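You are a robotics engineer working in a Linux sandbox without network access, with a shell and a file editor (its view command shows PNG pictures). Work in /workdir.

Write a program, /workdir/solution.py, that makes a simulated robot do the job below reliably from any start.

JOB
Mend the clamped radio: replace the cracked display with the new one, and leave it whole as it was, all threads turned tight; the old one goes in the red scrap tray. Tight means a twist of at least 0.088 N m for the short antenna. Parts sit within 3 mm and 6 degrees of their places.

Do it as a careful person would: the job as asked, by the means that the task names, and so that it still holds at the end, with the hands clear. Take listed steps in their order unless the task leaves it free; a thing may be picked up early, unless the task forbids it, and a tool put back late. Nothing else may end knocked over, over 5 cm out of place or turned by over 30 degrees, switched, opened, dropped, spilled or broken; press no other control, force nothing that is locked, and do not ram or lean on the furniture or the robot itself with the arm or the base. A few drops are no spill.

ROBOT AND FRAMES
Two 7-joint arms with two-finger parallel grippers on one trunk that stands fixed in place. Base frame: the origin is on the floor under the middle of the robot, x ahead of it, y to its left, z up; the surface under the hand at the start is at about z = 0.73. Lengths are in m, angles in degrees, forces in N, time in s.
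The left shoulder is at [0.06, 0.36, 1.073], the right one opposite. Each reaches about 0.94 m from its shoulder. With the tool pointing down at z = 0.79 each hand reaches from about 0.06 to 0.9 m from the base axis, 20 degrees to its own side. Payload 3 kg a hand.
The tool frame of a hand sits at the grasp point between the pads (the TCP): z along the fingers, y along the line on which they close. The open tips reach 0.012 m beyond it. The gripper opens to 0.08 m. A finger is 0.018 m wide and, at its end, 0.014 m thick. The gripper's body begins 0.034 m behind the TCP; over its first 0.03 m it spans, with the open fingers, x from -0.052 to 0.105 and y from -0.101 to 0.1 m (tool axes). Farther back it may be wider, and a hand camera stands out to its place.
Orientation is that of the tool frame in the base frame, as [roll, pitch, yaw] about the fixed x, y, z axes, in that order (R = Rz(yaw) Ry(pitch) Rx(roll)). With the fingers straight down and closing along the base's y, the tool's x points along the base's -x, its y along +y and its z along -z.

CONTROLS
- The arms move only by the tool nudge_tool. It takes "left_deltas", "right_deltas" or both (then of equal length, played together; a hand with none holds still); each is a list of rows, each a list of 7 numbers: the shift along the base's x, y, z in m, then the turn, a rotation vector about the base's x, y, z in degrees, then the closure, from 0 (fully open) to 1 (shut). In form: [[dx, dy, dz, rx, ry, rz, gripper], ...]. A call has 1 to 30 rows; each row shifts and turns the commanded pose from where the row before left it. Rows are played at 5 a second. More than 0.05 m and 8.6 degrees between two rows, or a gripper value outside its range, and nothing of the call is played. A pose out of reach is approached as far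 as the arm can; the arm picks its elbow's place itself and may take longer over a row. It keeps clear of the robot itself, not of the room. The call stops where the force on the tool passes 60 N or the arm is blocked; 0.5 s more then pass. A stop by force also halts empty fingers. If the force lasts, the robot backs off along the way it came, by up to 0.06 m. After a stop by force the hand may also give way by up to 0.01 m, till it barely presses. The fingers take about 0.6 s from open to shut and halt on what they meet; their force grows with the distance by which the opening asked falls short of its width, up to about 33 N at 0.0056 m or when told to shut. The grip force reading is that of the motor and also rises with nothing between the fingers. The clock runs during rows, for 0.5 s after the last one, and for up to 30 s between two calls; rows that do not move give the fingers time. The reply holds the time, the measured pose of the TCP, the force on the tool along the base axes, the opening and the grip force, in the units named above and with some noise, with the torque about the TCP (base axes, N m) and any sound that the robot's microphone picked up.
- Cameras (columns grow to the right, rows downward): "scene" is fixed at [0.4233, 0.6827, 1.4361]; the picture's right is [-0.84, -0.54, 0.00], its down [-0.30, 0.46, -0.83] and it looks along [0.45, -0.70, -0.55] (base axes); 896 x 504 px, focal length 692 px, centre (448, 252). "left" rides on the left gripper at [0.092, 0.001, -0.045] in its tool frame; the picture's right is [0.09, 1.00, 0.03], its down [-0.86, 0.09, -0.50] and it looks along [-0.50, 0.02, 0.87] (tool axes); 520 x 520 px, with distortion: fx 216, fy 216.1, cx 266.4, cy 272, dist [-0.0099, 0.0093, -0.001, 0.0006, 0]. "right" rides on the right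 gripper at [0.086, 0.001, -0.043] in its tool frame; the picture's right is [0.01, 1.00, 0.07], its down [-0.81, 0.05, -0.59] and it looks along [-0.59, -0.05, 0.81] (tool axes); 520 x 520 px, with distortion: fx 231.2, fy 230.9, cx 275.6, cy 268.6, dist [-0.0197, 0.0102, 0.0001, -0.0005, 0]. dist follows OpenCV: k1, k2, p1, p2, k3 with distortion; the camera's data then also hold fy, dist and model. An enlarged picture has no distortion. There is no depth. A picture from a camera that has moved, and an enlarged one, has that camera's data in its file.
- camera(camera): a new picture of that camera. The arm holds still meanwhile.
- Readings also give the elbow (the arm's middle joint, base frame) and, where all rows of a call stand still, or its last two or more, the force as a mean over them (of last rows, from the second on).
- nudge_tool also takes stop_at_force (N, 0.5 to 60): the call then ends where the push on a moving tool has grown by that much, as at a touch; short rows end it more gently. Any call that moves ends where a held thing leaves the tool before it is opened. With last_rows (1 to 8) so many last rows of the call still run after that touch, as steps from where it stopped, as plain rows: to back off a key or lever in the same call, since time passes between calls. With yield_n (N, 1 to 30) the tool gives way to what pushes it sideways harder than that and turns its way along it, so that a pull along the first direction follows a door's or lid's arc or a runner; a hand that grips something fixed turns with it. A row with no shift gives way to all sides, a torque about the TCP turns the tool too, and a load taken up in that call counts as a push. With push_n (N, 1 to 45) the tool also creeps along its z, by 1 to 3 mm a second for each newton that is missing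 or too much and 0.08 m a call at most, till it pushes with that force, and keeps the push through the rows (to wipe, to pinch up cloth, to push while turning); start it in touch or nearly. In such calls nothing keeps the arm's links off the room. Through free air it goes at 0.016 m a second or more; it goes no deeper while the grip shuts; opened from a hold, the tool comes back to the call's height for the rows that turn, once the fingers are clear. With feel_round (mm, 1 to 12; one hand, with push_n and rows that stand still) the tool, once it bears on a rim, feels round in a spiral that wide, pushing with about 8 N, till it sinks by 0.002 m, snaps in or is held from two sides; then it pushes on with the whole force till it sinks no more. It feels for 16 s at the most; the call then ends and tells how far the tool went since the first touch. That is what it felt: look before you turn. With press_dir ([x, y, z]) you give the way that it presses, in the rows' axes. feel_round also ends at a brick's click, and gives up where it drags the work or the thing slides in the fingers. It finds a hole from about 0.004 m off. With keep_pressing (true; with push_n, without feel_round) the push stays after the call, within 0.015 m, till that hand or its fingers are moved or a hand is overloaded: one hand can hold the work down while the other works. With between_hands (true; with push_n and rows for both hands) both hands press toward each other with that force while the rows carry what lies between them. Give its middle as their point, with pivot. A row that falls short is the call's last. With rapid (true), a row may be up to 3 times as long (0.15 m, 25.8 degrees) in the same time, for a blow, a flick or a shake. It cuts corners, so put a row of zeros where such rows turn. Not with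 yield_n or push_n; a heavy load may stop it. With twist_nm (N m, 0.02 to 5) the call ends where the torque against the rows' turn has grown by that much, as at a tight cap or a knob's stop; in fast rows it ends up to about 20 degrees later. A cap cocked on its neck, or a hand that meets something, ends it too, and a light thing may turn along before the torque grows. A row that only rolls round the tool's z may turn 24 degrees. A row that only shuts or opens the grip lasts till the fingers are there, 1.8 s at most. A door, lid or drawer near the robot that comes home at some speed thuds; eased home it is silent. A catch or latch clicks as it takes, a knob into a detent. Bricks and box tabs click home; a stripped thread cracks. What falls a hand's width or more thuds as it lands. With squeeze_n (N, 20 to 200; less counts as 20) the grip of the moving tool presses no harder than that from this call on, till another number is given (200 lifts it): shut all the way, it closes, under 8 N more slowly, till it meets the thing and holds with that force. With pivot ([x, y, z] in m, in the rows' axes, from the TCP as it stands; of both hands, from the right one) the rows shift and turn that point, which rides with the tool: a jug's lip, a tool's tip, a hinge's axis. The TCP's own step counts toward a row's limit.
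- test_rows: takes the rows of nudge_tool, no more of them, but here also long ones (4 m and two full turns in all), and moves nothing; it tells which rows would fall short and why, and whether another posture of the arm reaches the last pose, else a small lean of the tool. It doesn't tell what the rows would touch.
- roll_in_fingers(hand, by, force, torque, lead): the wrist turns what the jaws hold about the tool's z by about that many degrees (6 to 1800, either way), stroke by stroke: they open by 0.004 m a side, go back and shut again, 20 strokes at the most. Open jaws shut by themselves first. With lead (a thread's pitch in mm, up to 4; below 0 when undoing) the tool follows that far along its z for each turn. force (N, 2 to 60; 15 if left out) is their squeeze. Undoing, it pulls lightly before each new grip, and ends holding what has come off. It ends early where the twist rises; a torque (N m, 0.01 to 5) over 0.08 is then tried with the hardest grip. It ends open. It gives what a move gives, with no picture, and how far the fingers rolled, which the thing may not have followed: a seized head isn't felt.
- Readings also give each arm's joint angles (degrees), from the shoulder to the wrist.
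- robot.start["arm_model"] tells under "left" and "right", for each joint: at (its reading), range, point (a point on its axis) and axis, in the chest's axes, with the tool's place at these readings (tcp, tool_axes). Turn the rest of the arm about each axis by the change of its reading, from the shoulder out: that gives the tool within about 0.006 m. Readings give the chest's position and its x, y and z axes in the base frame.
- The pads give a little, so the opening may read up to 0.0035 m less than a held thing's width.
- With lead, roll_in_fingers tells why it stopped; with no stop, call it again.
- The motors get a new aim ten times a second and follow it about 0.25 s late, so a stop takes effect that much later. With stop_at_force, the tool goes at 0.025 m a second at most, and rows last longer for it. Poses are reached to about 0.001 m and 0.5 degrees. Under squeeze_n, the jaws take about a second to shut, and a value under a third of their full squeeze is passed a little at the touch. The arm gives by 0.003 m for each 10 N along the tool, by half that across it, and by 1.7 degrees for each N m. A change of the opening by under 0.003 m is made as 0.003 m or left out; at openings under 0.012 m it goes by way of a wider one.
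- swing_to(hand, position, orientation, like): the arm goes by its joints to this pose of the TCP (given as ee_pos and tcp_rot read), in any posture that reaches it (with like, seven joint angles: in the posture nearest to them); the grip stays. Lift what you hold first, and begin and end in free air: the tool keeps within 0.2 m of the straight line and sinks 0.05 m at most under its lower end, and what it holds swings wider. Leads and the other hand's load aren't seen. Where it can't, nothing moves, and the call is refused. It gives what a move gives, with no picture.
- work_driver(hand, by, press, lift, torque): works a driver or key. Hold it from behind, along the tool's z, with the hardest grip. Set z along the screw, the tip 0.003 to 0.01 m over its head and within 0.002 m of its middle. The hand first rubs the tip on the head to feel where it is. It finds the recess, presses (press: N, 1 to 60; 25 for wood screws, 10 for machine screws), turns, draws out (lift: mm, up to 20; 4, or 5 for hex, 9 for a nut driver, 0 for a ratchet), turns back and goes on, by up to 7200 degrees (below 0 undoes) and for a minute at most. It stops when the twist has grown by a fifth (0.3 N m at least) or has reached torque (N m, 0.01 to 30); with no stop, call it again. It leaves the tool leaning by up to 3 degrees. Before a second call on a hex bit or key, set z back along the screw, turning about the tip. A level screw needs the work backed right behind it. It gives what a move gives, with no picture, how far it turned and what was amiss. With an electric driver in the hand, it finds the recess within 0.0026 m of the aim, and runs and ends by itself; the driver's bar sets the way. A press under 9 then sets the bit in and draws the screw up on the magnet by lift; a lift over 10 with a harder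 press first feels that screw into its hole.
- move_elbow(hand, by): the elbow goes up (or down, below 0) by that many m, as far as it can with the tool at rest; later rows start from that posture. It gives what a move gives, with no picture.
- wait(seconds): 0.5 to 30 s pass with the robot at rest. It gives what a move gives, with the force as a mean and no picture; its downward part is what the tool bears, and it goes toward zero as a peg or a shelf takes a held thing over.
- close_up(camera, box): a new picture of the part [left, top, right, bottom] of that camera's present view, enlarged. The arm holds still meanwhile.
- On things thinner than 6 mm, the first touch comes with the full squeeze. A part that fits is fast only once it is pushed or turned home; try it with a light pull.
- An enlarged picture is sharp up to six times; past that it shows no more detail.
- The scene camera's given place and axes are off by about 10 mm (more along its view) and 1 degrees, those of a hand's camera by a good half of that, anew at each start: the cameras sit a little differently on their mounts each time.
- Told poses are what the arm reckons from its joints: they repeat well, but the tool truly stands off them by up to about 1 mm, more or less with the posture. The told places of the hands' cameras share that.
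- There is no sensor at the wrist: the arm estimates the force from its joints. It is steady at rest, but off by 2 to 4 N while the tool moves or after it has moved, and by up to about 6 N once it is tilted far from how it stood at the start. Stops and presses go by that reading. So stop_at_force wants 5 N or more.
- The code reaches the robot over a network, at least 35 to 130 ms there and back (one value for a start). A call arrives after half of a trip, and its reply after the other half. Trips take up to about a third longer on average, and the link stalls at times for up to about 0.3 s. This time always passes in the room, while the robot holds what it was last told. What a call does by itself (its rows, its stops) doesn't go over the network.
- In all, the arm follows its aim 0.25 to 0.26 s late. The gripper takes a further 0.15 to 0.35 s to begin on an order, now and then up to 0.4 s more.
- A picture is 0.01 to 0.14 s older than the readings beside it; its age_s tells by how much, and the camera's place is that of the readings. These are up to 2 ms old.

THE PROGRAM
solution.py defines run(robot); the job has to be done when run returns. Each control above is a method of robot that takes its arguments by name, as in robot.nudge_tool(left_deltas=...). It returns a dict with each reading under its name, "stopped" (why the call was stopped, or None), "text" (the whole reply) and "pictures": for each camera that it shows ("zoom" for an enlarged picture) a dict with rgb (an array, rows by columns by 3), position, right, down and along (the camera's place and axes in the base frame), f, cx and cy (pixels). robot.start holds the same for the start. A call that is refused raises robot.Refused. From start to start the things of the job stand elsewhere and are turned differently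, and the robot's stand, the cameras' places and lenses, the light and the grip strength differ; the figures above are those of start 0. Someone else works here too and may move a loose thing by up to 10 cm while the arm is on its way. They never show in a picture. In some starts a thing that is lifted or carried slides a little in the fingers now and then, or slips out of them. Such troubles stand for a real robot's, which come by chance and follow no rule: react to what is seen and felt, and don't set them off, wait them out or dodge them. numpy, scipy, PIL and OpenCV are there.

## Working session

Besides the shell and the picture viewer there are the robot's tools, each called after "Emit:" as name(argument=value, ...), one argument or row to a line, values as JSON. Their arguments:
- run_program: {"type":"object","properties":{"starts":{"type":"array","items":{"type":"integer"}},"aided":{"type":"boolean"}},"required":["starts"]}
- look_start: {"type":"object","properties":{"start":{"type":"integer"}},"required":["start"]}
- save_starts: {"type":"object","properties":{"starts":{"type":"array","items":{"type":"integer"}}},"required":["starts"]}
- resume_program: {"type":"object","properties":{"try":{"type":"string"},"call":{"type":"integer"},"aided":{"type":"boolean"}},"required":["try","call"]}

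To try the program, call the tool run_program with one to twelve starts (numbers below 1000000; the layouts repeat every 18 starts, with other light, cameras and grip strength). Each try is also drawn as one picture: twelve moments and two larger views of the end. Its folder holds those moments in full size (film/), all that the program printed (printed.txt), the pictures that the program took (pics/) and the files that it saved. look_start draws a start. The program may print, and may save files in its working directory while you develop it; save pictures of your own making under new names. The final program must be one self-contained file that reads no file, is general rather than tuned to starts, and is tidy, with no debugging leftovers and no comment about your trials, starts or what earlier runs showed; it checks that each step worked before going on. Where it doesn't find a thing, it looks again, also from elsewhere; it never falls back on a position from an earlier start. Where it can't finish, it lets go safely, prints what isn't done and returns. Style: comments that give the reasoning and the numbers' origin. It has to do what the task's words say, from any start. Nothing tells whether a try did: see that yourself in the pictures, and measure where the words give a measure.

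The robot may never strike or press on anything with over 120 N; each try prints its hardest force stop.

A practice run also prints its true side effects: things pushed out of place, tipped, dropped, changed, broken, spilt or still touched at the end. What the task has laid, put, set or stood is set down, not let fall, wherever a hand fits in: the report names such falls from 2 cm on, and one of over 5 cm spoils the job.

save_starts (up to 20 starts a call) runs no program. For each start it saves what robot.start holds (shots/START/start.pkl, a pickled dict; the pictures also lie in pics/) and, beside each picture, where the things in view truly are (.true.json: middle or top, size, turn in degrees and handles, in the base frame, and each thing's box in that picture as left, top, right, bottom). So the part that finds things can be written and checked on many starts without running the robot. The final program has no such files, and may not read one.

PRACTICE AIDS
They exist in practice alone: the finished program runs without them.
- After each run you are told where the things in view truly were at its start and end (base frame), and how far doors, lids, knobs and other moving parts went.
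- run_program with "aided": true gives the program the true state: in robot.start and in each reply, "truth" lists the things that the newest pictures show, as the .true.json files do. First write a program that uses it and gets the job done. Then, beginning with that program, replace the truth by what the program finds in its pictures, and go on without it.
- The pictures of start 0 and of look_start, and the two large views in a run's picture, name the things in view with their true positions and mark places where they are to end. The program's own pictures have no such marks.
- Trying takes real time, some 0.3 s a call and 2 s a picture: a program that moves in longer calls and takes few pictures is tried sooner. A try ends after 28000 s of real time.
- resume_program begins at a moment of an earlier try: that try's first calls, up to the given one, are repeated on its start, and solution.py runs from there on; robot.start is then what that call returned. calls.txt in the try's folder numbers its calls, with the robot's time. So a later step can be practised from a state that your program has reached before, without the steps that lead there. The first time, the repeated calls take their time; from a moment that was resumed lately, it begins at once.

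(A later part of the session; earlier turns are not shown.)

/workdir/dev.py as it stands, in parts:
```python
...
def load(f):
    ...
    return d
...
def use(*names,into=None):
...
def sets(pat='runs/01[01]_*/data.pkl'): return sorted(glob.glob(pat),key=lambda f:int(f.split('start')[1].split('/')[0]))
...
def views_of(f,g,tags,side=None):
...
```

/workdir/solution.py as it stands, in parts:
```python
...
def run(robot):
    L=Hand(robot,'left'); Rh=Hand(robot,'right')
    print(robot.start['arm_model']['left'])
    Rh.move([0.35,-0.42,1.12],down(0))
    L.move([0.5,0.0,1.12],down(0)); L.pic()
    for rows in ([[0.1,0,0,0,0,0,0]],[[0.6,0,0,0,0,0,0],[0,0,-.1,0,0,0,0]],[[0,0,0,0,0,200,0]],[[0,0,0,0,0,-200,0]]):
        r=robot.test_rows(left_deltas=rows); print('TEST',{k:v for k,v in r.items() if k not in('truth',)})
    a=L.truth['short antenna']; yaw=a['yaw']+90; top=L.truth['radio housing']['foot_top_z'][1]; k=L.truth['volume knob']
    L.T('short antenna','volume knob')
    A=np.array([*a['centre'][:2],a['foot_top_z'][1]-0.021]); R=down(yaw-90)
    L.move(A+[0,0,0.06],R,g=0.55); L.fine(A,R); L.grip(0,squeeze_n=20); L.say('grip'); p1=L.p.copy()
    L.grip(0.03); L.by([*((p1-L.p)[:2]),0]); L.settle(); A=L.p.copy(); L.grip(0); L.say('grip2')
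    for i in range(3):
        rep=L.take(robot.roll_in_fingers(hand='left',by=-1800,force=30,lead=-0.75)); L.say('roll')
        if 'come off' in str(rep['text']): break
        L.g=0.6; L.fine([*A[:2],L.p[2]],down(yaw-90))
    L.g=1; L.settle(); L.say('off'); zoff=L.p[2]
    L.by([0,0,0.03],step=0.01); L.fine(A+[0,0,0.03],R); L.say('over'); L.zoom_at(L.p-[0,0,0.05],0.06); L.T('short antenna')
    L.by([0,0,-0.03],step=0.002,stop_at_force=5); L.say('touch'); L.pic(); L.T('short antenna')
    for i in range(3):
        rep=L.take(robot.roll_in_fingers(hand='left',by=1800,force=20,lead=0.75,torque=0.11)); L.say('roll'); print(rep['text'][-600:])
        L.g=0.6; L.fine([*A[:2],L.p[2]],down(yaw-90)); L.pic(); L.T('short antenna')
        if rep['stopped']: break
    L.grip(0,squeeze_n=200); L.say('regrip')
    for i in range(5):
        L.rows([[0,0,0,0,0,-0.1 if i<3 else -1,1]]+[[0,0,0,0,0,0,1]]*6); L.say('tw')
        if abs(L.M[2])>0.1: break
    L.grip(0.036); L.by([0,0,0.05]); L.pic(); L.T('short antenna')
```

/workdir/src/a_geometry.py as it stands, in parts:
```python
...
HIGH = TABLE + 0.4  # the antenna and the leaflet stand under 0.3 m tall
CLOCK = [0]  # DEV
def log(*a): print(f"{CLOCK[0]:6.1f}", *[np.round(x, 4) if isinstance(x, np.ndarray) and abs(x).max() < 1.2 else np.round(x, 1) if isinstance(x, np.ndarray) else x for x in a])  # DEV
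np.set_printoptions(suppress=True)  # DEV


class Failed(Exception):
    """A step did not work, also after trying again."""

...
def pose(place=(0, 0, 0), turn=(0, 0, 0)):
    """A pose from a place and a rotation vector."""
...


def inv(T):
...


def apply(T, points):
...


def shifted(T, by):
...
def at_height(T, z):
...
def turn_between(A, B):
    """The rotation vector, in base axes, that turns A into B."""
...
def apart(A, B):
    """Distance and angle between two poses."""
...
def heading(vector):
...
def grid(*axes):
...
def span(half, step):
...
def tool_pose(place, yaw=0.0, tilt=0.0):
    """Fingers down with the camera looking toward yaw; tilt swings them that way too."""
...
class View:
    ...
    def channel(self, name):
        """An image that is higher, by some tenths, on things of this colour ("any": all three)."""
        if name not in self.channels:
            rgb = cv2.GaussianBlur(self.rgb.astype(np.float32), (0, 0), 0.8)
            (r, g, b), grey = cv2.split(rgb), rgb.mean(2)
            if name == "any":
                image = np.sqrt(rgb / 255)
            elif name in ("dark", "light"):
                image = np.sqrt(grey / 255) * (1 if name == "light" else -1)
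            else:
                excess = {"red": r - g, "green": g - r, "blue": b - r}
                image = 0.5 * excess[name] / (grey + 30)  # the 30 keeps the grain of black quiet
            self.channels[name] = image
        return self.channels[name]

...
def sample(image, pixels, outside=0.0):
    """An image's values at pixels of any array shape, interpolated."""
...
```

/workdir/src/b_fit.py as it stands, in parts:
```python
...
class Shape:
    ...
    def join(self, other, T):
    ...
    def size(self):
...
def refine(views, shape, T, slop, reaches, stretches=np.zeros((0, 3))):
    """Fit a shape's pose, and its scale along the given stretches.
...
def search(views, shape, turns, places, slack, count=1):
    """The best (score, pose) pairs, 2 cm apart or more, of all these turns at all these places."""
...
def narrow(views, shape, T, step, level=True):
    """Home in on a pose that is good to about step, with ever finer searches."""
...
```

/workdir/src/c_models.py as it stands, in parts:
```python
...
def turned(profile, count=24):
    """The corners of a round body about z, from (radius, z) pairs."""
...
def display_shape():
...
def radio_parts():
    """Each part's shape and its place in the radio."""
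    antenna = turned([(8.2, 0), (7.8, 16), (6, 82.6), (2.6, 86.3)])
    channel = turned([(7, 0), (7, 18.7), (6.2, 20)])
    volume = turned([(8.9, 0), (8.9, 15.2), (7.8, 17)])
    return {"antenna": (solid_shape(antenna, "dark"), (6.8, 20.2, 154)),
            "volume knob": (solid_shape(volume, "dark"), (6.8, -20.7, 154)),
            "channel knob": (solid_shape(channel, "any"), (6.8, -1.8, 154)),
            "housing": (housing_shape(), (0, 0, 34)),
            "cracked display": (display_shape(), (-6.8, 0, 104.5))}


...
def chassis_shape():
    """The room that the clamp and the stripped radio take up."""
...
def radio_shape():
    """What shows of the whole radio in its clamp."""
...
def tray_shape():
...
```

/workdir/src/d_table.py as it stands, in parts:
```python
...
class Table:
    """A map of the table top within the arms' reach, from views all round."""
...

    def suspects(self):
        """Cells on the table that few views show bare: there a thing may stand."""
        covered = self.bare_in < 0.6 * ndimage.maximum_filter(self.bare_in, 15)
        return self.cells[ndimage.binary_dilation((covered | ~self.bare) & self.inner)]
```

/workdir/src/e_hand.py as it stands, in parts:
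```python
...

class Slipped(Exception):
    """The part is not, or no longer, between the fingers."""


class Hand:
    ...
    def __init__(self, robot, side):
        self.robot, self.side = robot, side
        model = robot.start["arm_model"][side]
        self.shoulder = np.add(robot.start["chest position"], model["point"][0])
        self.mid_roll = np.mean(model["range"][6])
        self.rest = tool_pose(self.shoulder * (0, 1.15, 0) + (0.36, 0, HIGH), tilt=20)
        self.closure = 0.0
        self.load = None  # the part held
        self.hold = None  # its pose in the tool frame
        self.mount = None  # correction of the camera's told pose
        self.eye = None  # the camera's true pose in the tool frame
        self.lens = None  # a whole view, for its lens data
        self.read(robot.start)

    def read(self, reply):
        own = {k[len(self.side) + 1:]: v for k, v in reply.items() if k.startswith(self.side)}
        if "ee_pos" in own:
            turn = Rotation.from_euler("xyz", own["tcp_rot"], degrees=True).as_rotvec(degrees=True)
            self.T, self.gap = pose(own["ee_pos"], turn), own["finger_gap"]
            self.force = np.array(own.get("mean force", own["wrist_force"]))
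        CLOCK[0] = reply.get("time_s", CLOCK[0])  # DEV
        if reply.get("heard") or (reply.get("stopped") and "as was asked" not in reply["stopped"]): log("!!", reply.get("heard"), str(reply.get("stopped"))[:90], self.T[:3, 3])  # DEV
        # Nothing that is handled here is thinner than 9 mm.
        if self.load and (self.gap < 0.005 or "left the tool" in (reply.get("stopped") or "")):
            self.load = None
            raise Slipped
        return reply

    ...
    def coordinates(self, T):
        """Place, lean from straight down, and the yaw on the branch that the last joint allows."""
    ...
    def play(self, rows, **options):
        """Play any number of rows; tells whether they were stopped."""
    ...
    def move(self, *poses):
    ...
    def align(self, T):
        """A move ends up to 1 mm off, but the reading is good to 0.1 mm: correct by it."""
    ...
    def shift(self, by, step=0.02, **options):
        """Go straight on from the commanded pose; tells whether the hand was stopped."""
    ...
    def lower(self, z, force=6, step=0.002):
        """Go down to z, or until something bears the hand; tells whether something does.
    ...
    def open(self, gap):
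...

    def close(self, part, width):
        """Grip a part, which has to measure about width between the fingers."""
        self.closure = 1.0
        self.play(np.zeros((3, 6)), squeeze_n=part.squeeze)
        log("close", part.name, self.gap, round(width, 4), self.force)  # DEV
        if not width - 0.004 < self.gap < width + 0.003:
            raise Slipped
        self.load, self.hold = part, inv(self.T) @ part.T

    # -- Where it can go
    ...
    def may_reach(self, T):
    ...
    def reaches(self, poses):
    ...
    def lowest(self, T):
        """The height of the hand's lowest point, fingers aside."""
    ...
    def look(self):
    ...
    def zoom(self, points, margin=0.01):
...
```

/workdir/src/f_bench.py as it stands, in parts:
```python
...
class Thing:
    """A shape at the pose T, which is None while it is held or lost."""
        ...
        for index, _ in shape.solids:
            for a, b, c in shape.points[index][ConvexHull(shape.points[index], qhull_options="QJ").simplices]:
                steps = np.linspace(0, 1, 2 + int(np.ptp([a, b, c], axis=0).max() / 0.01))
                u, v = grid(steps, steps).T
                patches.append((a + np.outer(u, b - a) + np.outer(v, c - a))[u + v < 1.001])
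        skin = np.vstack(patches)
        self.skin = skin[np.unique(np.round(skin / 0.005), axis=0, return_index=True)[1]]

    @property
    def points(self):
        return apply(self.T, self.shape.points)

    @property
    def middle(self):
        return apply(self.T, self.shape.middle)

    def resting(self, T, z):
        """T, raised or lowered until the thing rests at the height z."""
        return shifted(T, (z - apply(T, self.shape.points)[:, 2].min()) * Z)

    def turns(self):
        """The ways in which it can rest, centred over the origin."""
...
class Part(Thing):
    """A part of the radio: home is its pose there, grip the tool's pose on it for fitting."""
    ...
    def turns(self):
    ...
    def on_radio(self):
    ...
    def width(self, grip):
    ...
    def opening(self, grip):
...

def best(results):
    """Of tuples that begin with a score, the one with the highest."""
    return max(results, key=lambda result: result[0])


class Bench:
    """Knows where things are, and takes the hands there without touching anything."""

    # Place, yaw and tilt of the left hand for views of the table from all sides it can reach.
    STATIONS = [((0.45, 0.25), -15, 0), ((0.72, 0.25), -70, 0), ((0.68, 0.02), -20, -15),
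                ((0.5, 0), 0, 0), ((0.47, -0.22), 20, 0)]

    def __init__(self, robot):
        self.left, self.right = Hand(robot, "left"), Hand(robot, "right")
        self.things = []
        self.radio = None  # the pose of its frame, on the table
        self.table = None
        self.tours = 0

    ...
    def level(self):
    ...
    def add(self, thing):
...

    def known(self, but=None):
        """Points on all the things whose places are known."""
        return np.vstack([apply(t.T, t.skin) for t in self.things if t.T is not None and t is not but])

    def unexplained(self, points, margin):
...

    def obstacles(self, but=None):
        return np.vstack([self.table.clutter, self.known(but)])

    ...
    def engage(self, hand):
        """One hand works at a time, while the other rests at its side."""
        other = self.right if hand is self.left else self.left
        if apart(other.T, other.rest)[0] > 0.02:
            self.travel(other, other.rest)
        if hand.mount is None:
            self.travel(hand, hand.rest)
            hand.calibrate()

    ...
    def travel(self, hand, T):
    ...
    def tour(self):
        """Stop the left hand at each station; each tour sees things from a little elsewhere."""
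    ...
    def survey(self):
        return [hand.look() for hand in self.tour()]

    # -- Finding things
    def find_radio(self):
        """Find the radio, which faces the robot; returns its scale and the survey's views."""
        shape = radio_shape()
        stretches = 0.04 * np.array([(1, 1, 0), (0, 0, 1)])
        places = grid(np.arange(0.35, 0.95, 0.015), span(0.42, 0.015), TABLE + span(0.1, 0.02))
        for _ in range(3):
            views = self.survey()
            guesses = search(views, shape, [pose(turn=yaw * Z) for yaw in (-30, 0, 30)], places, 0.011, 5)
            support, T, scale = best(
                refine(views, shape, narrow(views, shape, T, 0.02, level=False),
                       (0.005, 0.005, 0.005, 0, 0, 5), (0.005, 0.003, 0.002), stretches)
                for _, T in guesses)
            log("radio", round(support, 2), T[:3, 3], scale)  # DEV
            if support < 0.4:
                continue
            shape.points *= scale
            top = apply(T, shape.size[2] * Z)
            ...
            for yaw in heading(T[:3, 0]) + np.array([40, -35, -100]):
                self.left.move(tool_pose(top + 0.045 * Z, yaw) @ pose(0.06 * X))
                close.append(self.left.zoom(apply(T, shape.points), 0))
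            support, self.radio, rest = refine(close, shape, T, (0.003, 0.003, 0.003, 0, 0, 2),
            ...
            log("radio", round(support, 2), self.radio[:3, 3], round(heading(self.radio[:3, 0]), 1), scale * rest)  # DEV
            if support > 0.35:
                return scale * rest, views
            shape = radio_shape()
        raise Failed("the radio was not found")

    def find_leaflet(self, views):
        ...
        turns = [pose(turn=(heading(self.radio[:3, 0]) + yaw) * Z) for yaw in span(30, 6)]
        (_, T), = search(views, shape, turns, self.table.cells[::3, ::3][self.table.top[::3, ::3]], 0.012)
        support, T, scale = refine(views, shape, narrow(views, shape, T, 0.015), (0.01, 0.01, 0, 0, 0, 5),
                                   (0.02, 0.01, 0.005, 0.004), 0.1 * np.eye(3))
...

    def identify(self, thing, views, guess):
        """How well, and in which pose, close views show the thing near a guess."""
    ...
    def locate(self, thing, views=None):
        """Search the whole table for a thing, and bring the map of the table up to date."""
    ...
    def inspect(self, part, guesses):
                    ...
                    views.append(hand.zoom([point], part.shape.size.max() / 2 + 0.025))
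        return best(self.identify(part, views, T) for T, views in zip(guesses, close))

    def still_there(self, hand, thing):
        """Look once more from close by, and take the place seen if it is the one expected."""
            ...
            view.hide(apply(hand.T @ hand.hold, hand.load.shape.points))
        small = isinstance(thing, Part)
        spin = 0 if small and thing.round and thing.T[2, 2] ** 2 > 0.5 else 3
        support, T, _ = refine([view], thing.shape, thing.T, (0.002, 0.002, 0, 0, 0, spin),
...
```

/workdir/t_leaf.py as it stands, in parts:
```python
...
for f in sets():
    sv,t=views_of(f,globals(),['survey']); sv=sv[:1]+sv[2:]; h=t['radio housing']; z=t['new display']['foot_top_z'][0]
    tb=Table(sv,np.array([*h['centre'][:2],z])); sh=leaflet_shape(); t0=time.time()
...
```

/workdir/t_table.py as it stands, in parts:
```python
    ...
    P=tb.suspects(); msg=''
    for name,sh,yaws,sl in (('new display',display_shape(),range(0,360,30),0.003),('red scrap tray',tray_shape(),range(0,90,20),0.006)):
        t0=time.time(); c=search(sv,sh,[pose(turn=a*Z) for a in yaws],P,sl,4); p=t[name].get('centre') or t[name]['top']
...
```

```bash
cd /workdir && sed -i 's/raise Slipped$/raise Lost(part)/' src/e_hand.py && python - <<'E'
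s=open('src/e_hand.py').read()
s=s.replace('''class Slipped(Exception):
    """The part is not, or no longer, between the fingers."""
''','''class Lost(Exception):
    """A thing is not where it was believed to be: it has slipped, or was moved."""

    def __init__(self, thing):
        super().__init__(thing.name)
        self.thing = thing
''').replace('''            self.load = None
            raise Lost(part)
''','''            part, self.load = self.load, None
            raise Lost(part)
''').replace('''        self.load, self.hold = part, inv(self.T) @ part.T
''','''        self.load, self.hold, part.T = part, inv(grip), None
''').replace('''    def close(self, part, width):
        """Grip a part, which has to measure about width between the fingers."""
        self.closure = 1.0
''','''    def close(self, part, grip):
        """Shut the fingers on a part; grip is the tool's pose in the part's frame."""
        self.closure, width = 1.0, part.width(grip)
''')
s+='''
    def measure(self, part, hold):
        """How a part that is expected at hold lies in the tool frame; None if it isn't seen.

        Between the pads it can only slide in their plane and swing about the line of closing.
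        """
        view = self.zoom(apply(self.T @ hold, part.shape.points))
        view.T, slop = self.eye, (0.002, 0.0003, 0.002, 0.3, 2, 0 if part.round else 0.5)
        (_, slid), = search([view], part.shape, [pose(turn=a * Y) @ hold for a in span(24, 3)],
                            grid(span(0.009, 0.0015), [0], span(0.015, 0.0015)), 0.001)
        support, T, _ = best(refine([view], part.shape, T, slop, (0.002, 0.001, 0.0005)) for T in (hold, slid))
        log("hold", part.name, round(support, 2), (T - hold)[:3, 3] * 1000, turn_between(hold, T))  # DEV
        return T if support > 0.35 else None
'''
open('src/e_hand.py','w').write(s)
s=open('src/f_bench.py').read()
i=s.index('def best('); j=s.index('class Bench')
open('src/f_bench.py','w').write(s[:i]+s[j:])
b=open('src/b_fit.py').read()
open('src/b_fit.py','w').write(b+'\n\n'+s[i:j].rstrip()+'\n')
E
cat > src/g_handling.py <<'E'


# ---------------------------------------------------------------------------
# Picking parts up from the table and setting them down
# ---------------------------------------------------------------------------

class Handling(Bench):
    MARGINS = (0.02, 0.008)  # room round the hand: as wanted, and the least that pictures vouch for
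    YAWS = sorted(range(-165, 181, 15), key=abs)

    def fits(self, hand, T, gap, cloud, margin):
        return (hand.lowest(T) > self.level + 0.003 and hand.may_reach(T)
                and hand.room(T, gap, cloud) > margin)

    def gets_to(self, hand, *poses):
        """Whether the arm can come down on these poses, one after the other."""
        way = []
        for T in poses:
            way += [shifted(T, 0.1 * Z), T, shifted(T, 0.1 * Z)]
        return hand.reaches(way)

    def spots(self, part):
        """Places on the table for a part, the best first."""
        cells = self.table.cells[::2, ::2][self.table.inner[::2, ::2]]
        room = cKDTree(self.obstacles(part)[:, :2]).query(cells[:, :2])[0]
        score = np.minimum(room, 0.075) - 0.1 * np.linalg.norm(cells - apply(self.radio, (-0.1, 0.1, 0)), axis=1)
        if part.shape.size[2] > 0.06:  # taller than the gripper's bar is when it works on the table
            for thing in self.things:
                if thing.name in ("scrap tray", "new display") and thing.T is not None:
                    score += 0.3 * np.minimum(np.linalg.norm(cells - thing.middle, axis=1), 0.25)
        spots = []
        for k in np.argsort(-score):
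            free = room[k] > part.shape.size[1] / 2 + 0.015
            if free and len(spots) < 15 and all(np.linalg.norm(cells[k] - s) > 0.04 for s in spots):
                spots.append(cells[k])
        return spots

    def standing(self, places, yaw):
        """Upright poses at these places, turned from yaw as little as may be."""
        return [pose(place, (yaw + turn) * Z) for place in places for turn in self.YAWS]

    def placing(self, hand, part, hold, goals, after=()):
        """The tool's pose for setting a part down at the first goal that allows it, or None."""
        tray = next(thing for thing in self.things if thing.name == "scrap tray")
        in_tray = goals and goals[0][2, 3] > self.level + 0.002 and goals[0][2, 2] > 0.9
        cloud, gap = self.obstacles(part, tray if in_tray else None), part.opening(inv(hold))
        # A part that leans by well under its tipping angle settles on its foot.
        most = 0.6 * np.degrees(np.arctan(part.shape.size[0] / part.shape.size[2]))
        for lean, margin, goal in itertools.product((0, most, -most), self.MARGINS, goals):
            leaning = goal @ inv(hold) @ pose(turn=lean * Y) @ hold
            leaning[:3, 3] = goal[:3, 3]
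            T = part.resting(leaning, apply(goal, part.shape.points)[:, 2].min()) @ inv(hold)
            if self.fits(hand, T, gap, cloud, margin) and self.gets_to(hand, *after, T):
                log("placing", part.name, hand.side, hand.coordinates(T)[:3], hand.coordinates(T)[3:], round(lean), margin)  # DEV
                return T
        return None

    def set_down(self, hand, T, onto=None):
        """Lower the load until it is borne, let go of it and rise clear."""
        part = hand.load
        self.travel(hand, shifted(T, 0.035 * Z))
        if onto and not self.still_there(hand, onto):
            raise Lost(onto)
        hand.align(shifted(T, 0.03 * Z))
        if not hand.lower(T[2, 3] - 0.012, step=0.003):
            raise Failed(f"nothing bears the {part.name}")
        log("set down", part.name, round((hand.T - T)[2, 3] * 1000, 1))  # DEV
        left_at = hand.T @ hand.hold
        # It settles on the face that is nearest to level.
        up = max([*left_at[:3, :3].T, *-left_at[:3, :3].T], key=lambda axis: axis[2])
        left_at[:3, :3] = Rotation.align_vectors(Z, up)[0].as_matrix() @ left_at[:3, :3]
        hand.open(part.opening(inv(hand.hold)))
        part.T = part.resting(left_at, self.level + (TRAY_FLOOR if onto else 0))
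        hand.move(self.over(part, hand.T))
        if not self.still_there(hand, part):
            raise Lost(part)

    def park(self, hand):
        part = hand.load
        goals = self.standing(self.spots(part), heading((hand.T @ hand.hold)[:3, 1]) - 90)
        T = self.placing(hand, part, hand.hold, goals)
        if T is None:
            raise Failed(f"there is no room to set the {part.name} down")
        self.set_down(hand, T)

    @staticmethod
    def over(part, T):
        """T, raised until the fingertips are 2 cm over the part."""
        return at_height(T, part.points[:, 2].max() + 0.032)

    def can_take(self, hand, part, T, margin):
        gap = part.opening(inv(part.T) @ T)
        return (self.fits(hand, T, gap, self.obstacles(part), margin)
                and hand.room(T, gap, apply(part.T, part.skin)) > 0.004)

    def come_down(self, hand, part, grip):
        """From over a part, bring the open fingers down on both sides of it."""
        T = part.T @ grip
        hand.open(part.opening(grip))
        hand.align(self.over(part, T))
        if hand.lower(T[2, 3], step=0.004) and hand.T[2, 3] > T[2, 3] + 0.002:
            raise Lost(part)
        hand.align(at_height(T, hand.T[2, 3]))

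    def pick(self, hand, part, T):
        grip = inv(part.T) @ T
        self.engage(hand)
        self.travel(hand, self.over(part, T))
        if not self.still_there(hand, part):
            raise Lost(part)
        self.come_down(hand, part, grip)
        hand.close(part, inv(part.T) @ hand.T)
        hand.shift(0.02 * Z, 0.007)

    def grips(self, part):
        """Tool poses that take a resting part across its width or depth, the plainest first."""
        axes = [axis for axis in part.T[:3, 1::-1].T if abs(axis[2]) < 0.3]
        floor = max(part.points[:, 2].max() - 0.015, part.points[:, 2].min() + 0.015)
        for tilt, axis, turn, along in itertools.product((0, 10, -10, 20, -20, -30, -40, -50, -60), axes,
                                                         (-90, 90), (part.grip[2, 3], part.shape.middle[2])):
            place = apply(part.T, along * Z)
            yield tool_pose((*place[:2], max(place[2], floor)), heading(axis) + turn, tilt)

    def carry(self, part, goals, onto=None):
        """Move a resting part to one of the goals with whichever hand can; tells whether one could."""
        self.engage(None)
        for margin, T, hand in itertools.product(self.MARGINS, self.grips(part), (self.left, self.right)):
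            if self.can_take(hand, part, T, margin) and self.gets_to(hand, T):
                end = self.placing(hand, part, inv(T) @ part.T, goals, [T])
                if end is not None:
                    log("carry", part.name, hand.side, hand.coordinates(T)[3:], margin)  # DEV
                    self.pick(hand, part, T)
                    self.set_down(hand, end, onto)
                    return True
        return False

    def fetch(self, part):
        """Get a part into the left hand, held as for fitting.

        One that lies, is out of reach or is badly turned is first stood up in a free place.
        """
        hand, gap = self.left, part.opening(part.grip)
        for _ in range(4):
            self.engage(hand)
            if part.T[2, 2] > 0.95:
                for margin, turn in itertools.product(self.MARGINS, self.YAWS if part.round else [0]):
                    T = part.T @ pose(turn=turn * Z) @ part.grip
                    if self.can_take(hand, part, T, margin) and self.gets_to(hand, T):
                        part.T = T @ inv(part.grip)
                        return self.pick(hand, part, T)
            cloud = self.obstacles(part)
            upright = [T for T in self.standing(self.spots(part), heading(self.radio[:3, 0]))
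                       if part.round or self.fits(hand, T @ part.grip, gap, cloud, self.MARGINS[0])]
            lying = [part.resting(T @ pose(turn=turn * Y), self.level) for T in upright for turn in (90, -90)]
            if not self.carry(part, upright) and not self.carry(part, lying):
                break
        raise Failed(f"no hand can take the {part.name} as it lies")
E
cat > src/h_job.py <<'E'


# ---------------------------------------------------------------------------
# The repair
# ---------------------------------------------------------------------------

class Repair(Handling):
    PITCH = 0.75  # mm; the antenna's thread
    TORQUE = 0.115  # N m; the 0.088 asked for, and a third more for the wrist's rough estimate

    def look_round(self):
        scale, views = self.find_radio()
        chassis = chassis_shape()
        chassis.points *= scale
        self.add(Thing("chassis", chassis, self.radio))
        layout = radio_parts()
        layout["new display"] = (display_shape(), layout["cracked display"][1])
        self.parts = {}
        for name, (shape, place) in layout.items():
            shape.points *= scale
            top = shape.points[:, 2].max()
            grip, squeeze = {
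                # The knobs stand too close for a finger between them: close from front and back.
                "antenna": (tool_pose((0, 0, top - 0.021), -90), 30),
                "knob": (tool_pose((0, 0, 0.0145), -90), 200),
                "housing": (tool_pose((0, 0, top - 0.012)), 35),
                # 4 mm forward, to keep the fingers off the chassis behind it.
                "display": (tool_pose((-0.004, 0, top - 0.004)), 25),
            }[name.split()[-1]]
            home = self.radio @ pose(np.array(place) * scale / 1000)
            self.parts[name] = self.add(Part(name, shape, home, grip, squeeze))
        self.parts["new display"].T = None
        self.tray = self.add(Thing("scrap tray", tray_shape()))
        self.table = Table(views, self.radio[:3, 3])
        self.find_leaflet(views)
        self.locate(self.tray, views)
        self.locate(self.parts["new display"], views)

    def clear_height(self, part):
        """How far over its place a part's foot is 5 mm clear of the shafts' ends."""
        return self.things[0].points[:, 2].max() + 0.005 - part.home[2, 3]

    def take_hold(self, part, first_time):
        """Grip a part that is on the radio, and learn its exact place from that."""
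        hand, start = self.left, part.T
        self.engage(hand)
        self.travel(hand, self.over(part, start @ part.grip))
        self.come_down(hand, part, part.grip)
        before = hand.T
        hand.close(part, inv(start) @ before)
        # The pads and their grooves pull the arm onto the part; follow, so that nothing binds.
        pulled = (hand.T - before)[:3, 3] * (1, 1, 0)
        hand.shift(pulled)
        log("pulled", part.name, pulled * 1000, (hand.T - before)[:3, 3] * 1000, turn_between(before, hand.T))  # DEV
        if not part.round:
            self.check_hold(hand)
        else: hand.measure(part, hand.hold)  # DEV
        if first_time:
            part.home = hand.T @ hand.hold

    @staticmethod
    def check_hold(hand):
        seen = hand.measure(hand.load, hand.hold)
        if seen is not None:
            hand.hold = seen

    def roll(self, part, way, **options):
        """Turn the held antenna in (way 1) or out (-1) until the wrist stops; tells why it did."""
        hand = self.left
        for _ in range(4):  # a call makes about two and a half turns
            hand.load = None
            reply = hand.read(hand.robot.roll_in_fingers(hand=hand.side, by=1800 * way, force=25,
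                                                         lead=self.PITCH * way, **options))
            log("roll", reply.get("fingers rolled"), hand.gap, (hand.T @ hand.hold - part.home)[:3, 3] * 1000)  # DEV
            holding = hand.gap < part.width(part.grip)
            hand.load, hand.closure = (part, 1.0) if holding else (None, 1 - hand.gap / 0.08)
            if reply["stopped"]:
                return reply["stopped"]
            # The strokes leave the tool leaning a little: set it straight and grip anew.
            hand.open(part.opening(part.grip))
            hand.align(at_height(part.home @ part.grip, hand.T[2, 3]))
            hand.close(part, inv(hand.hold))
        raise Failed("the antenna keeps turning")

    def take_off(self, name):
        part, hand = self.parts[name], self.left
        if part.on_radio():
            self.take_hold(part, part.T is part.home)
            if name == "antenna" and "come off" not in self.roll(part, -1):
                raise Lost(part)
            rise = self.clear_height(part) - (hand.T @ hand.hold - part.home)[2, 3]
            if hand.shift(rise * Z, 0.004, stop_at_force=50):  # push fits take up to 42 N
                raise Failed(f"the {name} does not come off")
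            if name != "cracked display":
                self.park(hand)

    def scrap(self, name):
        part, hand = self.parts[name], self.left
        self.take_off(name)
        goals = self.standing([self.tray.T[:3, 3] + TRAY_FLOOR * Z], heading(self.radio[:3, 0]))
        if hand.load:
            T = self.placing(hand, part, hand.hold, goals)
            if T is None:
                self.park(hand)
            else:
                self.set_down(hand, T, self.tray)
        in_tray = np.abs(apply(inv(self.tray.T), part.middle)[:2]).max() < 0.035
        if not in_tray and not self.carry(part, goals, self.tray):
            raise Failed("no hand can bring the cracked display to the tray")

    def slide_on(self, part, short):
        """Lower the held part until it is no more than short over its place.

        The fits leave 0.5 mm of play. Where the part catches, it is lifted a little
        and tried again to one side, in ever wider rings.
        """
        hand = self.left
        over = shifted(part.home, (self.clear_height(part) + 0.01) * Z)
        self.travel(hand, over @ inv(hand.hold))
        if part.round: hand.measure(part, hand.hold)  # DEV
        if not part.round:
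            self.check_hold(hand)
        T, z = part.home @ inv(hand.hold), hand.T[2, 3] - 0.005
        for aside in np.vstack([(0, 0, 0), turned([(0.7, 0)], 6), turned([(1.4, 0), (2.1, 0)], 12)]):
            hand.align(at_height(shifted(T, aside), z))
            hand.lower(T[2, 3] - 0.004, step=0.003)
            log("slide", part.name, aside * 1000, (hand.T - T)[:3, 3] * 1000, hand.force)  # DEV
            if hand.T[2, 3] < T[2, 3] + short:
                return
            hand.shift(0.003 * Z)
            z = hand.T[2, 3]
        raise Failed(f"the {part.name} does not go on")

    def press_home(self, part):
        """Push a knob onto its shaft, and try it with a light pull."""
        hand = self.left
        for force in (30, 45):
            hand.shift(-0.02 * Z, 0.002, stop_at_force=force)
            hand.play(np.zeros((3, 6)))
            start, f0 = hand.T[2, 3], hand.force[2]
            hand.shift(0.002 * Z, 0.001)  # the arm's give makes this 6 N on a knob that is fast
            hand.play(np.zeros((3, 6)))
            followed = hand.T[2, 3] - start
            log("press", part.name, round((start - (part.home @ inv(hand.hold))[2, 3]) * 1000, 1), round(followed * 1000, 2), f0, hand.force[2])  # DEV
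            hand.shift(-0.02 * Z, 0.002, stop_at_force=force)
            if followed < 0.001:
                return
        log("NOT FAST")  # DEV

    def put_on(self, name):
        part, hand = self.parts[name], self.left
        if part.on_radio():
            self.take_hold(part, False)
        else:
            self.fetch(part)
            self.slide_on(part, 0.006 if part.round else 0.002)
        if name == "antenna":
            if "torque asked" not in self.roll(part, 1, torque=self.TORQUE):
                raise Lost(part)
        elif part.round:
            self.press_home(part)
        hand.open(part.opening(part.grip))
        part.T = part.home
        hand.shift((self.over(part, hand.T) - hand.T)[:3, 3], 0.01)
        self.still_there(hand, part); part.T = part.home  # DEV

    def recover(self, thing):
        """Put down what is held, and find what has gone missing."""
        log("RECOVER", thing.name)  # DEV
        for hand in (self.left, self.right):
            if hand.load:
                self.park(hand)
        self.locate(thing)

    def persist(self, step, *names):
        lost = None
        for _ in range(6):
            try:
                if lost:
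                    self.recover(lost)
                return step(*names)
            except Lost as error:
                lost = error.thing
        raise Failed(f"the {lost.name} got lost again and again")

    def withdraw(self):
        self.engage(None)

    def steps(self):
        """Stripping, and then building up in the leaflet's order."""
        outer = ["antenna", "volume knob", "channel knob", "housing"]
        return [("find the radio, the tray and the new display", self.look_round),
                *[(f"take off the {name}", self.take_off, name) for name in outer],
                ("put the cracked display in the tray", self.scrap, "cracked display"),
                *[(f"fit the {name}", self.put_on, name) for name in ["new display", *outer[::-1]]],
                ("take the hands away", self.withdraw)]


def run(robot):
    repair = Repair(robot)
    steps = repair.steps()
    for n, (_, *step) in enumerate(steps):
        try:
            log("=====", _)  # DEV
            repair.persist(*step)
        except (Failed, robot.Refused) as error:
            print(f"Stopped: {error}. Not done: " + "; ".join(what for what, *_ in steps[n:]))
            return
    print("The radio is mended.")
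E
python - <<'E'
s=open('/workdir/src/f_bench.py').read()
s=s.replace("def known(self, but=None):","def known(self, *but):").replace("t is not but])","t not in but])").replace("def obstacles(self, but=None):","def obstacles(self, *but):").replace("self.known(but)])","self.known(*but)])")
s=s.replace('''        other = self.right if hand is self.left else self.left
        if apart(other.T, other.rest)[0] > 0.02:
            self.travel(other, other.rest)
        if hand.mount is None:''','''        for other in (self.right, self.left):
            if other is not hand and apart(other.T, other.rest)[0] > 0.02:
                self.travel(other, other.rest)
        if hand and hand.mount is None:''')
open('/workdir/src/f_bench.py','w').write(s)
a=open('/workdir/src/a_geometry.py').read()
a=a.replace("CLOCK = [0]","TRAY_FLOOR = 0.004  # over the table\nCLOCK = [0]")
open('/workdir/src/a_geometry.py','w').write(a)
E
cat > build.py <<'E'
import glob,sys
s=''.join(open(f).read() for f in sorted(glob.glob('/workdir/src/*.py')))
if 'final' in sys.argv: s=''.join(l for l in s.splitlines(True) if not l.rstrip().endswith('# DEV'))
for a in sys.argv[1:]:
    if a.endswith('.py'): s+='\n\n'+open(a).read()
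compile(s,'solution.py','exec'); open('/workdir/solution.py','w').write(s); print(len(s.splitlines()),'lines')
E
python build.py
```

```text
1424 lines
```

Emit:
run_program(
  starts=[14],
)

```text
start 14: the program ran to its end; ended at 171 s after 78 calls; force stops 0; side effects: none; picture: runs/013_start14/film.png
truly, at the start (base frame, m): new display middle [0.518, 0.131, 0.745], turned 100.0 degrees; radio housing middle [0.683, 0.189, 0.816], turned -81.0 degrees; channel knob middle [0.689, 0.189, 0.884], turned -81.0 degrees; volume knob middle [0.692, 0.17, 0.882], turned -81.0 degrees; short antenna middle [0.686, 0.21, 0.915], turned -81.0 degrees; cracked display middle [0.675, 0.188, 0.845], turned -81.0 degrees; red scrap tray top [0.593, -0.013, 0.73], turned -64.0 degrees; tube cap middle [0.436, 0.543, 0.736], turned 133.0 degrees; swab tube middle [0.605, 0.489, 0.76], turned -65.0 degrees; scrap tray middle [0.593, -0.013, 0.737], turned -64.0 degrees; brush cap middle [0.567, 0.581, 0.745], turned 137.0 degrees; bottle cap middle [0.436, 0.628, 0.738], turned 101.0 degrees
truly, at the end (base frame, m): new display middle [0.518, 0.131, 0.745], turned 100.0 degrees; radio housing middle [0.683, 0.189, 0.816], turned -81.0 degrees; channel knob middle [0.689, 0.189, 0.884], turned -81.0 degrees; volume knob middle [0.692, 0.17, 0.882], turned -81.0 degrees; short antenna middle [0.686, 0.21, 0.915], turned -81.0 degrees; cracked display middle [0.675, 0.188, 0.845], turned -81.0 degrees; red scrap tray top [0.593, -0.013, 0.73], turned -64.0 degrees
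   0.0 ===== find the radio, the tray and the new display
  10.3 mount left [ 0.3  1.  -6. ] 0.96
  25.6 radio 0.63 [0.6834 0.1886 0.7269] [0.972  0.972  0.9593]
  40.5 radio 0.74 [0.6829 0.1891 0.7292] 9.3 [0.9893 0.9893 0.9482]
  40.5 leaflet 0.37 [0.4459 0.0721 0.7292] [0.9731 0.983  1.0076]
  40.5 locate scrap tray 0.55 [ 0.5952 -0.013   0.7292]
  75.2   candidate new display 0.26 2 [0.7634 0.0332 0.7292] [0. 0. 1.] 43
  75.2   candidate new display 0.1 2 [0.7352 0.4389 0.7671] [ 0. -0. -1.] -170
  75.2   candidate new display 0.22 4 [0.9695 0.2323 0.7671] [-0. -0. -1.] -250
  75.2 locate new display 0.26 [0.7634 0.0332 0.7292]
 121.8   candidate new display 0.21 2 [0.76   0.0318 0.7671] [ 0. -0. -1.] -127
 121.8   candidate new display 0.1 2 [0.7515 0.4429 0.7345] [-0.9763 -0.2166  0.    ] -167
 121.8 locate new display 0.21 [0.76   0.0318 0.7671]
 170.5   candidate new display 0.12 2 [0.7588 0.0378 0.7292] [0. 0. 1.] 55
 170.5   candidate new display 0.08 2 [0.7525 0.4452 0.7345] [-0.9786 -0.2056  0.    ] -168
 170.5 locate new display 0.12 [0.7588 0.0378 0.7292]
Stopped: the new display was not found. Not done: find the radio, the tray and the new display; take off the antenna; take off the volume knob; take off the channel knob; take off the housing; put the cracked display in the tray; fit the new display; fit the housing; fit the channel knob; fit the volume knob; fit the antenna; take the hands away
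```

```bash
cd /workdir && cat > t_bias.py <<'E'
from dev import *; import sys
src=open('src/a_geometry.py').read()
for ex in (0.5,1.0,1.6,2.2):
    exec(src.replace('np.sqrt(grey / 255)',f'(grey / 255)**{ex}')); use('bc'); R=[]
    for f in sets():
        row=[]
        for tags,re in ((['survey'],(.005,.003,.002)),(['radio'],(.003,.0015,.001))):
            sv,t=views_of(f,globals(),tags,'left'); h=t['radio housing']; z=t['new display']['foot_top_z'][0]
            true=pose([*h['centre'][:2],z],(h['yaw']+90)*Z); sh=radio_shape(); sh.points*=[h['size'][0]/.06]*2+[(h['foot_top_z'][1]-z)/.154]
            q,T,s=refine(sv,sh,true,[.003]*3+[0,0,2],re,0.04*np.array([(1,1,0),(0,0,1)]))
            row+=[q,(T-true)[2,3]*1000,(s[0]-1)*60,(s[2]-1)*154]
        R.append(row)
    print(ex,np.round(np.mean(R,0),2),np.round(np.std(R,0),2))
E
python t_bias.py
```

```text
0.5 [ 0.65  2.85 -0.94 -2.88  0.75  0.47  0.11 -0.65] [0.05 0.95 0.53 0.67 0.05 0.87 0.27 0.65]
1.0 [ 0.71  3.11 -0.59 -2.77  0.76  0.47  0.16 -0.61] [0.03 0.88 0.45 0.54 0.04 0.88 0.27 0.64]
1.6 [ 0.71  3.75 -0.1  -2.97  0.75  0.36  0.23 -0.46] [0.04 0.94 0.37 0.69 0.04 0.9  0.27 0.71]
2.2 [ 0.68  4.    0.27 -2.88  0.73  0.31  0.3  -0.39] [0.03 1.03 0.39 0.92 0.04 0.9  0.26 0.75]
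```

```bash
cd /workdir && cat > ed.py <<'E'
def sub(letter,old,new,count=1):
    import glob
    f,=glob.glob(f'/workdir/src/{letter}_*.py'); s=open(f).read()
    assert old in s, ('missing',old[:70])
    assert count==0 or s.count(old)==count, ('count',s.count(old),old[:70])
    open(f,'w').write(s.replace(old,new))
def cut(letter,a,b,new):
    import glob
    f,=glob.glob(f'/workdir/src/{letter}_*.py'); s=open(f).read()
    i=s.index(a); j=s.index(b,i+1) if b else len(s)
    open(f,'w').write(s[:i]+new+s[j:])
E
python - <<'E'
from ed import *
sub('f','''    @property
    def level(self):
        return self.radio[2, 3]

''','')
sub('f','''        self.table = None
''','''        self.level = None  # the table's height
        self.table = None
''')
sub('f','''            if support > 0.35:
                return scale * rest, views''','''            if support > 0.35:
                self.level = self.radio[2, 3]
                return scale * rest, views''')
sub('f','''                self.left.move(tool_pose(top + 0.045 * Z, yaw) @ pose(0.06 * X))
                close.append(self.left.zoom(apply(T, shape.points), 0))''','''                self.left.move(tool_pose(top + 0.04 * Z, yaw) @ pose(0.05 * X))
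                close.append(self.left.zoom([top - 0.11 * Z], 0.075))''')
sub('f','''        (_, T), = search(views, shape, turns, self.table.cells[::3, ::3][self.table.top[::3, ::3]], 0.012)
        support, T, scale = refine(views, shape, narrow(views, shape, T, 0.015), (0.01, 0.01, 0, 0, 0, 5),''','''        # Its lower edge has bare table in front of it and none behind.
        places = self.table.cells[::2, ::2][self.table.top[::2, ::2]]
        strips = box((-25, 10, 50), span(200, 20), [0])
        weights = np.where(strips[:, 0] < 0, 1, -1)
        scores = np.array([self.table.is_bare(places[:, None] + apply(T, strips)) @ weights for T in turns])
        likely = places[scores.max(0) > 0.7 * scores.max()]
        (_, T), = search(views, shape, turns, likely, 0.012)
        support, T, scale = refine(views, shape, narrow(views, shape, T, 0.015), (0.01, 0.01, 0, 0, 0, 5),''')
sub('d','''    def suspects(self):''','''    def is_bare(self, points):
        return sample(np.uint8(self.bare), (points - self.cells[0, 0])[..., 1::-1] / self.CELL) > 0

    def suspects(self):''')
sub('g','''        left_at = hand.T @ hand.hold
''','''        left_at = hand.T @ hand.hold
        if not onto and left_at[2, 2] > 0.999 and abs(left_at[2, 3] - self.level) < 0.004:
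            self.level = (self.level + left_at[2, 3]) / 2  # touch is as good a measure as sight
''')
sub('f','''        return [hand.look() for hand in self.tour()]
''','''        return keep("survey", [hand.look() for hand in self.tour()])  # DEV
        return [hand.look() for hand in self.tour()]
''')
sub('f','''        return best(self.identify(part, views, T) for T, views in zip(guesses, close))''','''        keep("inspect", (part.name, part.shape.points, guesses, close, self.level))  # DEV
        return best(self.identify(part, views, T) for T, views in zip(guesses, close))''')
sub('f','''        small = isinstance(thing, Part)
''','''        keep("still", (thing.name, thing.shape.points, thing.T, view))  # DEV
        small = isinstance(thing, Part)
''')
sub('e','''        (_, slid), = search(''','''        keep("hold", (part.name, part.shape.points, hold, view))  # DEV
        (_, slid), = search(''')
sub('a','''np.set_printoptions(suppress=True)  # DEV
''','''np.set_printoptions(suppress=True)  # DEV
import pickle  # DEV
def pack(x): return {"VIEW": {**vars(x), "channels": {}, "rgb": cv2.imencode(".jpg", x.rgb, [1, 97, cv2.IMWRITE_JPEG_SAMPLING_FACTOR, cv2.IMWRITE_JPEG_SAMPLING_FACTOR_444])[1], "usable": cv2.imencode(".png", x.usable)[1]}} if isinstance(x, View) else [pack(y) for y in x] if isinstance(x, (list, tuple)) else x  # DEV
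def keep(tag, x): pickle.dump((tag, CLOCK[0], pack(x)), open("keep.pkl", "ab")); return x  # DEV
''')
E
cat >> dev.py <<'E'
def kept(run,g,tag=None):
    def un(x):
        if isinstance(x,dict) and 'VIEW' in x:
            v=g['View'].__new__(g['View']); v.__dict__.update(x['VIEW']); v.rgb=cv2.imdecode(v.rgb,1); v.usable=cv2.imdecode(v.usable,0); return v
        return [un(y) for y in x] if isinstance(x,list) else x
    f=open(f'{run}/keep.pkl','rb')
    while True:
        try: t,c,x=pickle.load(f)
        except EOFError: return
        if tag in (None,t): yield t,c,un(x)
E
cat > t_leaf.py <<'E'
from dev import *; use('abcdef'); import time
for f in sets():
    sv,t=views_of(f,globals(),['survey']); sv=sv[:1]+sv[2:]; h=t['radio housing']; z=t['new display']['foot_top_z'][0]
    B=Bench.__new__(Bench); B.things=[]; B.radio=pose([*h['centre'][:2],z],(h['yaw']+90)*Z); B.level=z; B.table=Table(sv,B.radio[:3,3]); B.add(Thing('c',chassis_shape(),B.radio))
    log=lambda *a: print(a[:3] if a[0]=='locate' else a[:2],end=' ')
    B.find_leaflet(sv); print(apply(inv(B.things[-1].T),t['leaflet']['centre']),end=' ')
    B.locate(B.add(Thing('tray',tray_shape())),sv)
    d=Part('d',display_shape(),None,None,0); t0=time.time(); P=B.unexplained(B.table.suspects(),0.008); c=search(sv,d.shape,d.turns(),P,0.003,4); p=t['new display']['centre']
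    print(len(P),f" | {time.time()-t0:.1f}s "+' '.join(f"{s:.2f}@{np.linalg.norm(apply(T,d.shape.middle)[:2]-p[:2])*1000:.0f}" for s,T in c))
E
python t_leaf.py | sed 's/np.float64//g'
```

```text
('leaflet', (0.72)) [0.1011 0.0055 0.133 ] ('locate', 'tray', (0.68)) 4258  | 23.3s 0.48@0 0.38@499 0.34@139 0.32@619
('leaflet', (0.51)) [0.094  0.0037 0.138 ] ('locate', 'tray', (0.78)) 6507  | 26.3s 0.36@106 0.30@453 0.30@104 0.28@547
('leaflet', (0.78)) [0.0968 0.0001 0.128 ] ('locate', 'tray', (0.82)) 3397  | 14.9s 0.40@1 0.28@128 0.26@148 0.26@312
('leaflet', (0.72)) [ 0.0886 -0.0014  0.128 ] ('locate', 'tray', (0.81)) 5034  | 25.4s 0.37@265 0.34@359 0.33@277 0.30@285
('leaflet', (0.69)) [0.0882 0.001  0.127 ] ('locate', 'tray', (0.65)) 5559  | 26.2s 0.44@3 0.32@605 0.31@245 0.27@449
('leaflet', (0.74)) [ 0.0853 -0.0002  0.133 ] ('locate', 'tray', (0.6)) 5286  | 25.7s 0.41@460 0.36@569 0.36@564 0.33@103
('leaflet', (0.64)) [0.0983 0.0032 0.141 ] ('locate', 'tray', (0.77)) 5106  | 24.1s 0.33@558 0.30@87 0.28@138 0.27@105
('leaflet', (0.74)) [ 0.0875 -0.0005  0.125 ] ('locate', 'tray', (0.69)) 3002  | 15.4s 0.31@446 0.30@266 0.29@278 0.27@1
('leaflet', (0.56)) [ 0.0844 -0.0006  0.138 ] ('locate', 'tray', (0.61)) 4592  | 20.3s 0.50@1 0.38@485 0.33@138 0.29@576
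('leaflet', (0.61)) [0.0894 0.0003 0.14  ] ('locate', 'tray', (0.78)) 3526  | 16.7s 0.53@0 0.38@409 0.32@127 0.30@106
('leaflet', (0.54)) [0.0889 0.0004 0.131 ] ('locate', 'tray', (0.7)) 4637  | 23.2s 0.37@518 0.36@143 0.35@2 0.33@162
('leaflet', (0.65)) [0.0915 0.0006 0.143 ] ('locate', 'tray', (0.84)) 4459  | 19.3s 0.51@2 0.38@255 0.30@544 0.29@418
('leaflet', (0.59)) [0.0918 0.004  0.138 ] ('locate', 'tray', (0.79)) 3338  | 16.2s 0.39@2 0.28@273 0.28@226 0.26@226
('leaflet', (0.69)) [ 0.0838 -0.0006  0.136 ] ('locate', 'tray', (0.85)) 8283  | 34.1s 0.41@356 0.40@3 0.37@193 0.34@371
('leaflet', (0.5)) [ 0.0979 -0.0058  0.134 ] ('locate', 'tray', (0.74)) 4510  | 19.7s 0.39@386 0.34@525 0.32@85 0.30@462
('leaflet', (0.75)) [0.0953 0.0007 0.137 ] ('locate', 'tray', (0.75)) 5366  | 25.2s 0.43@2 0.42@358 0.38@584 0.35@583
```

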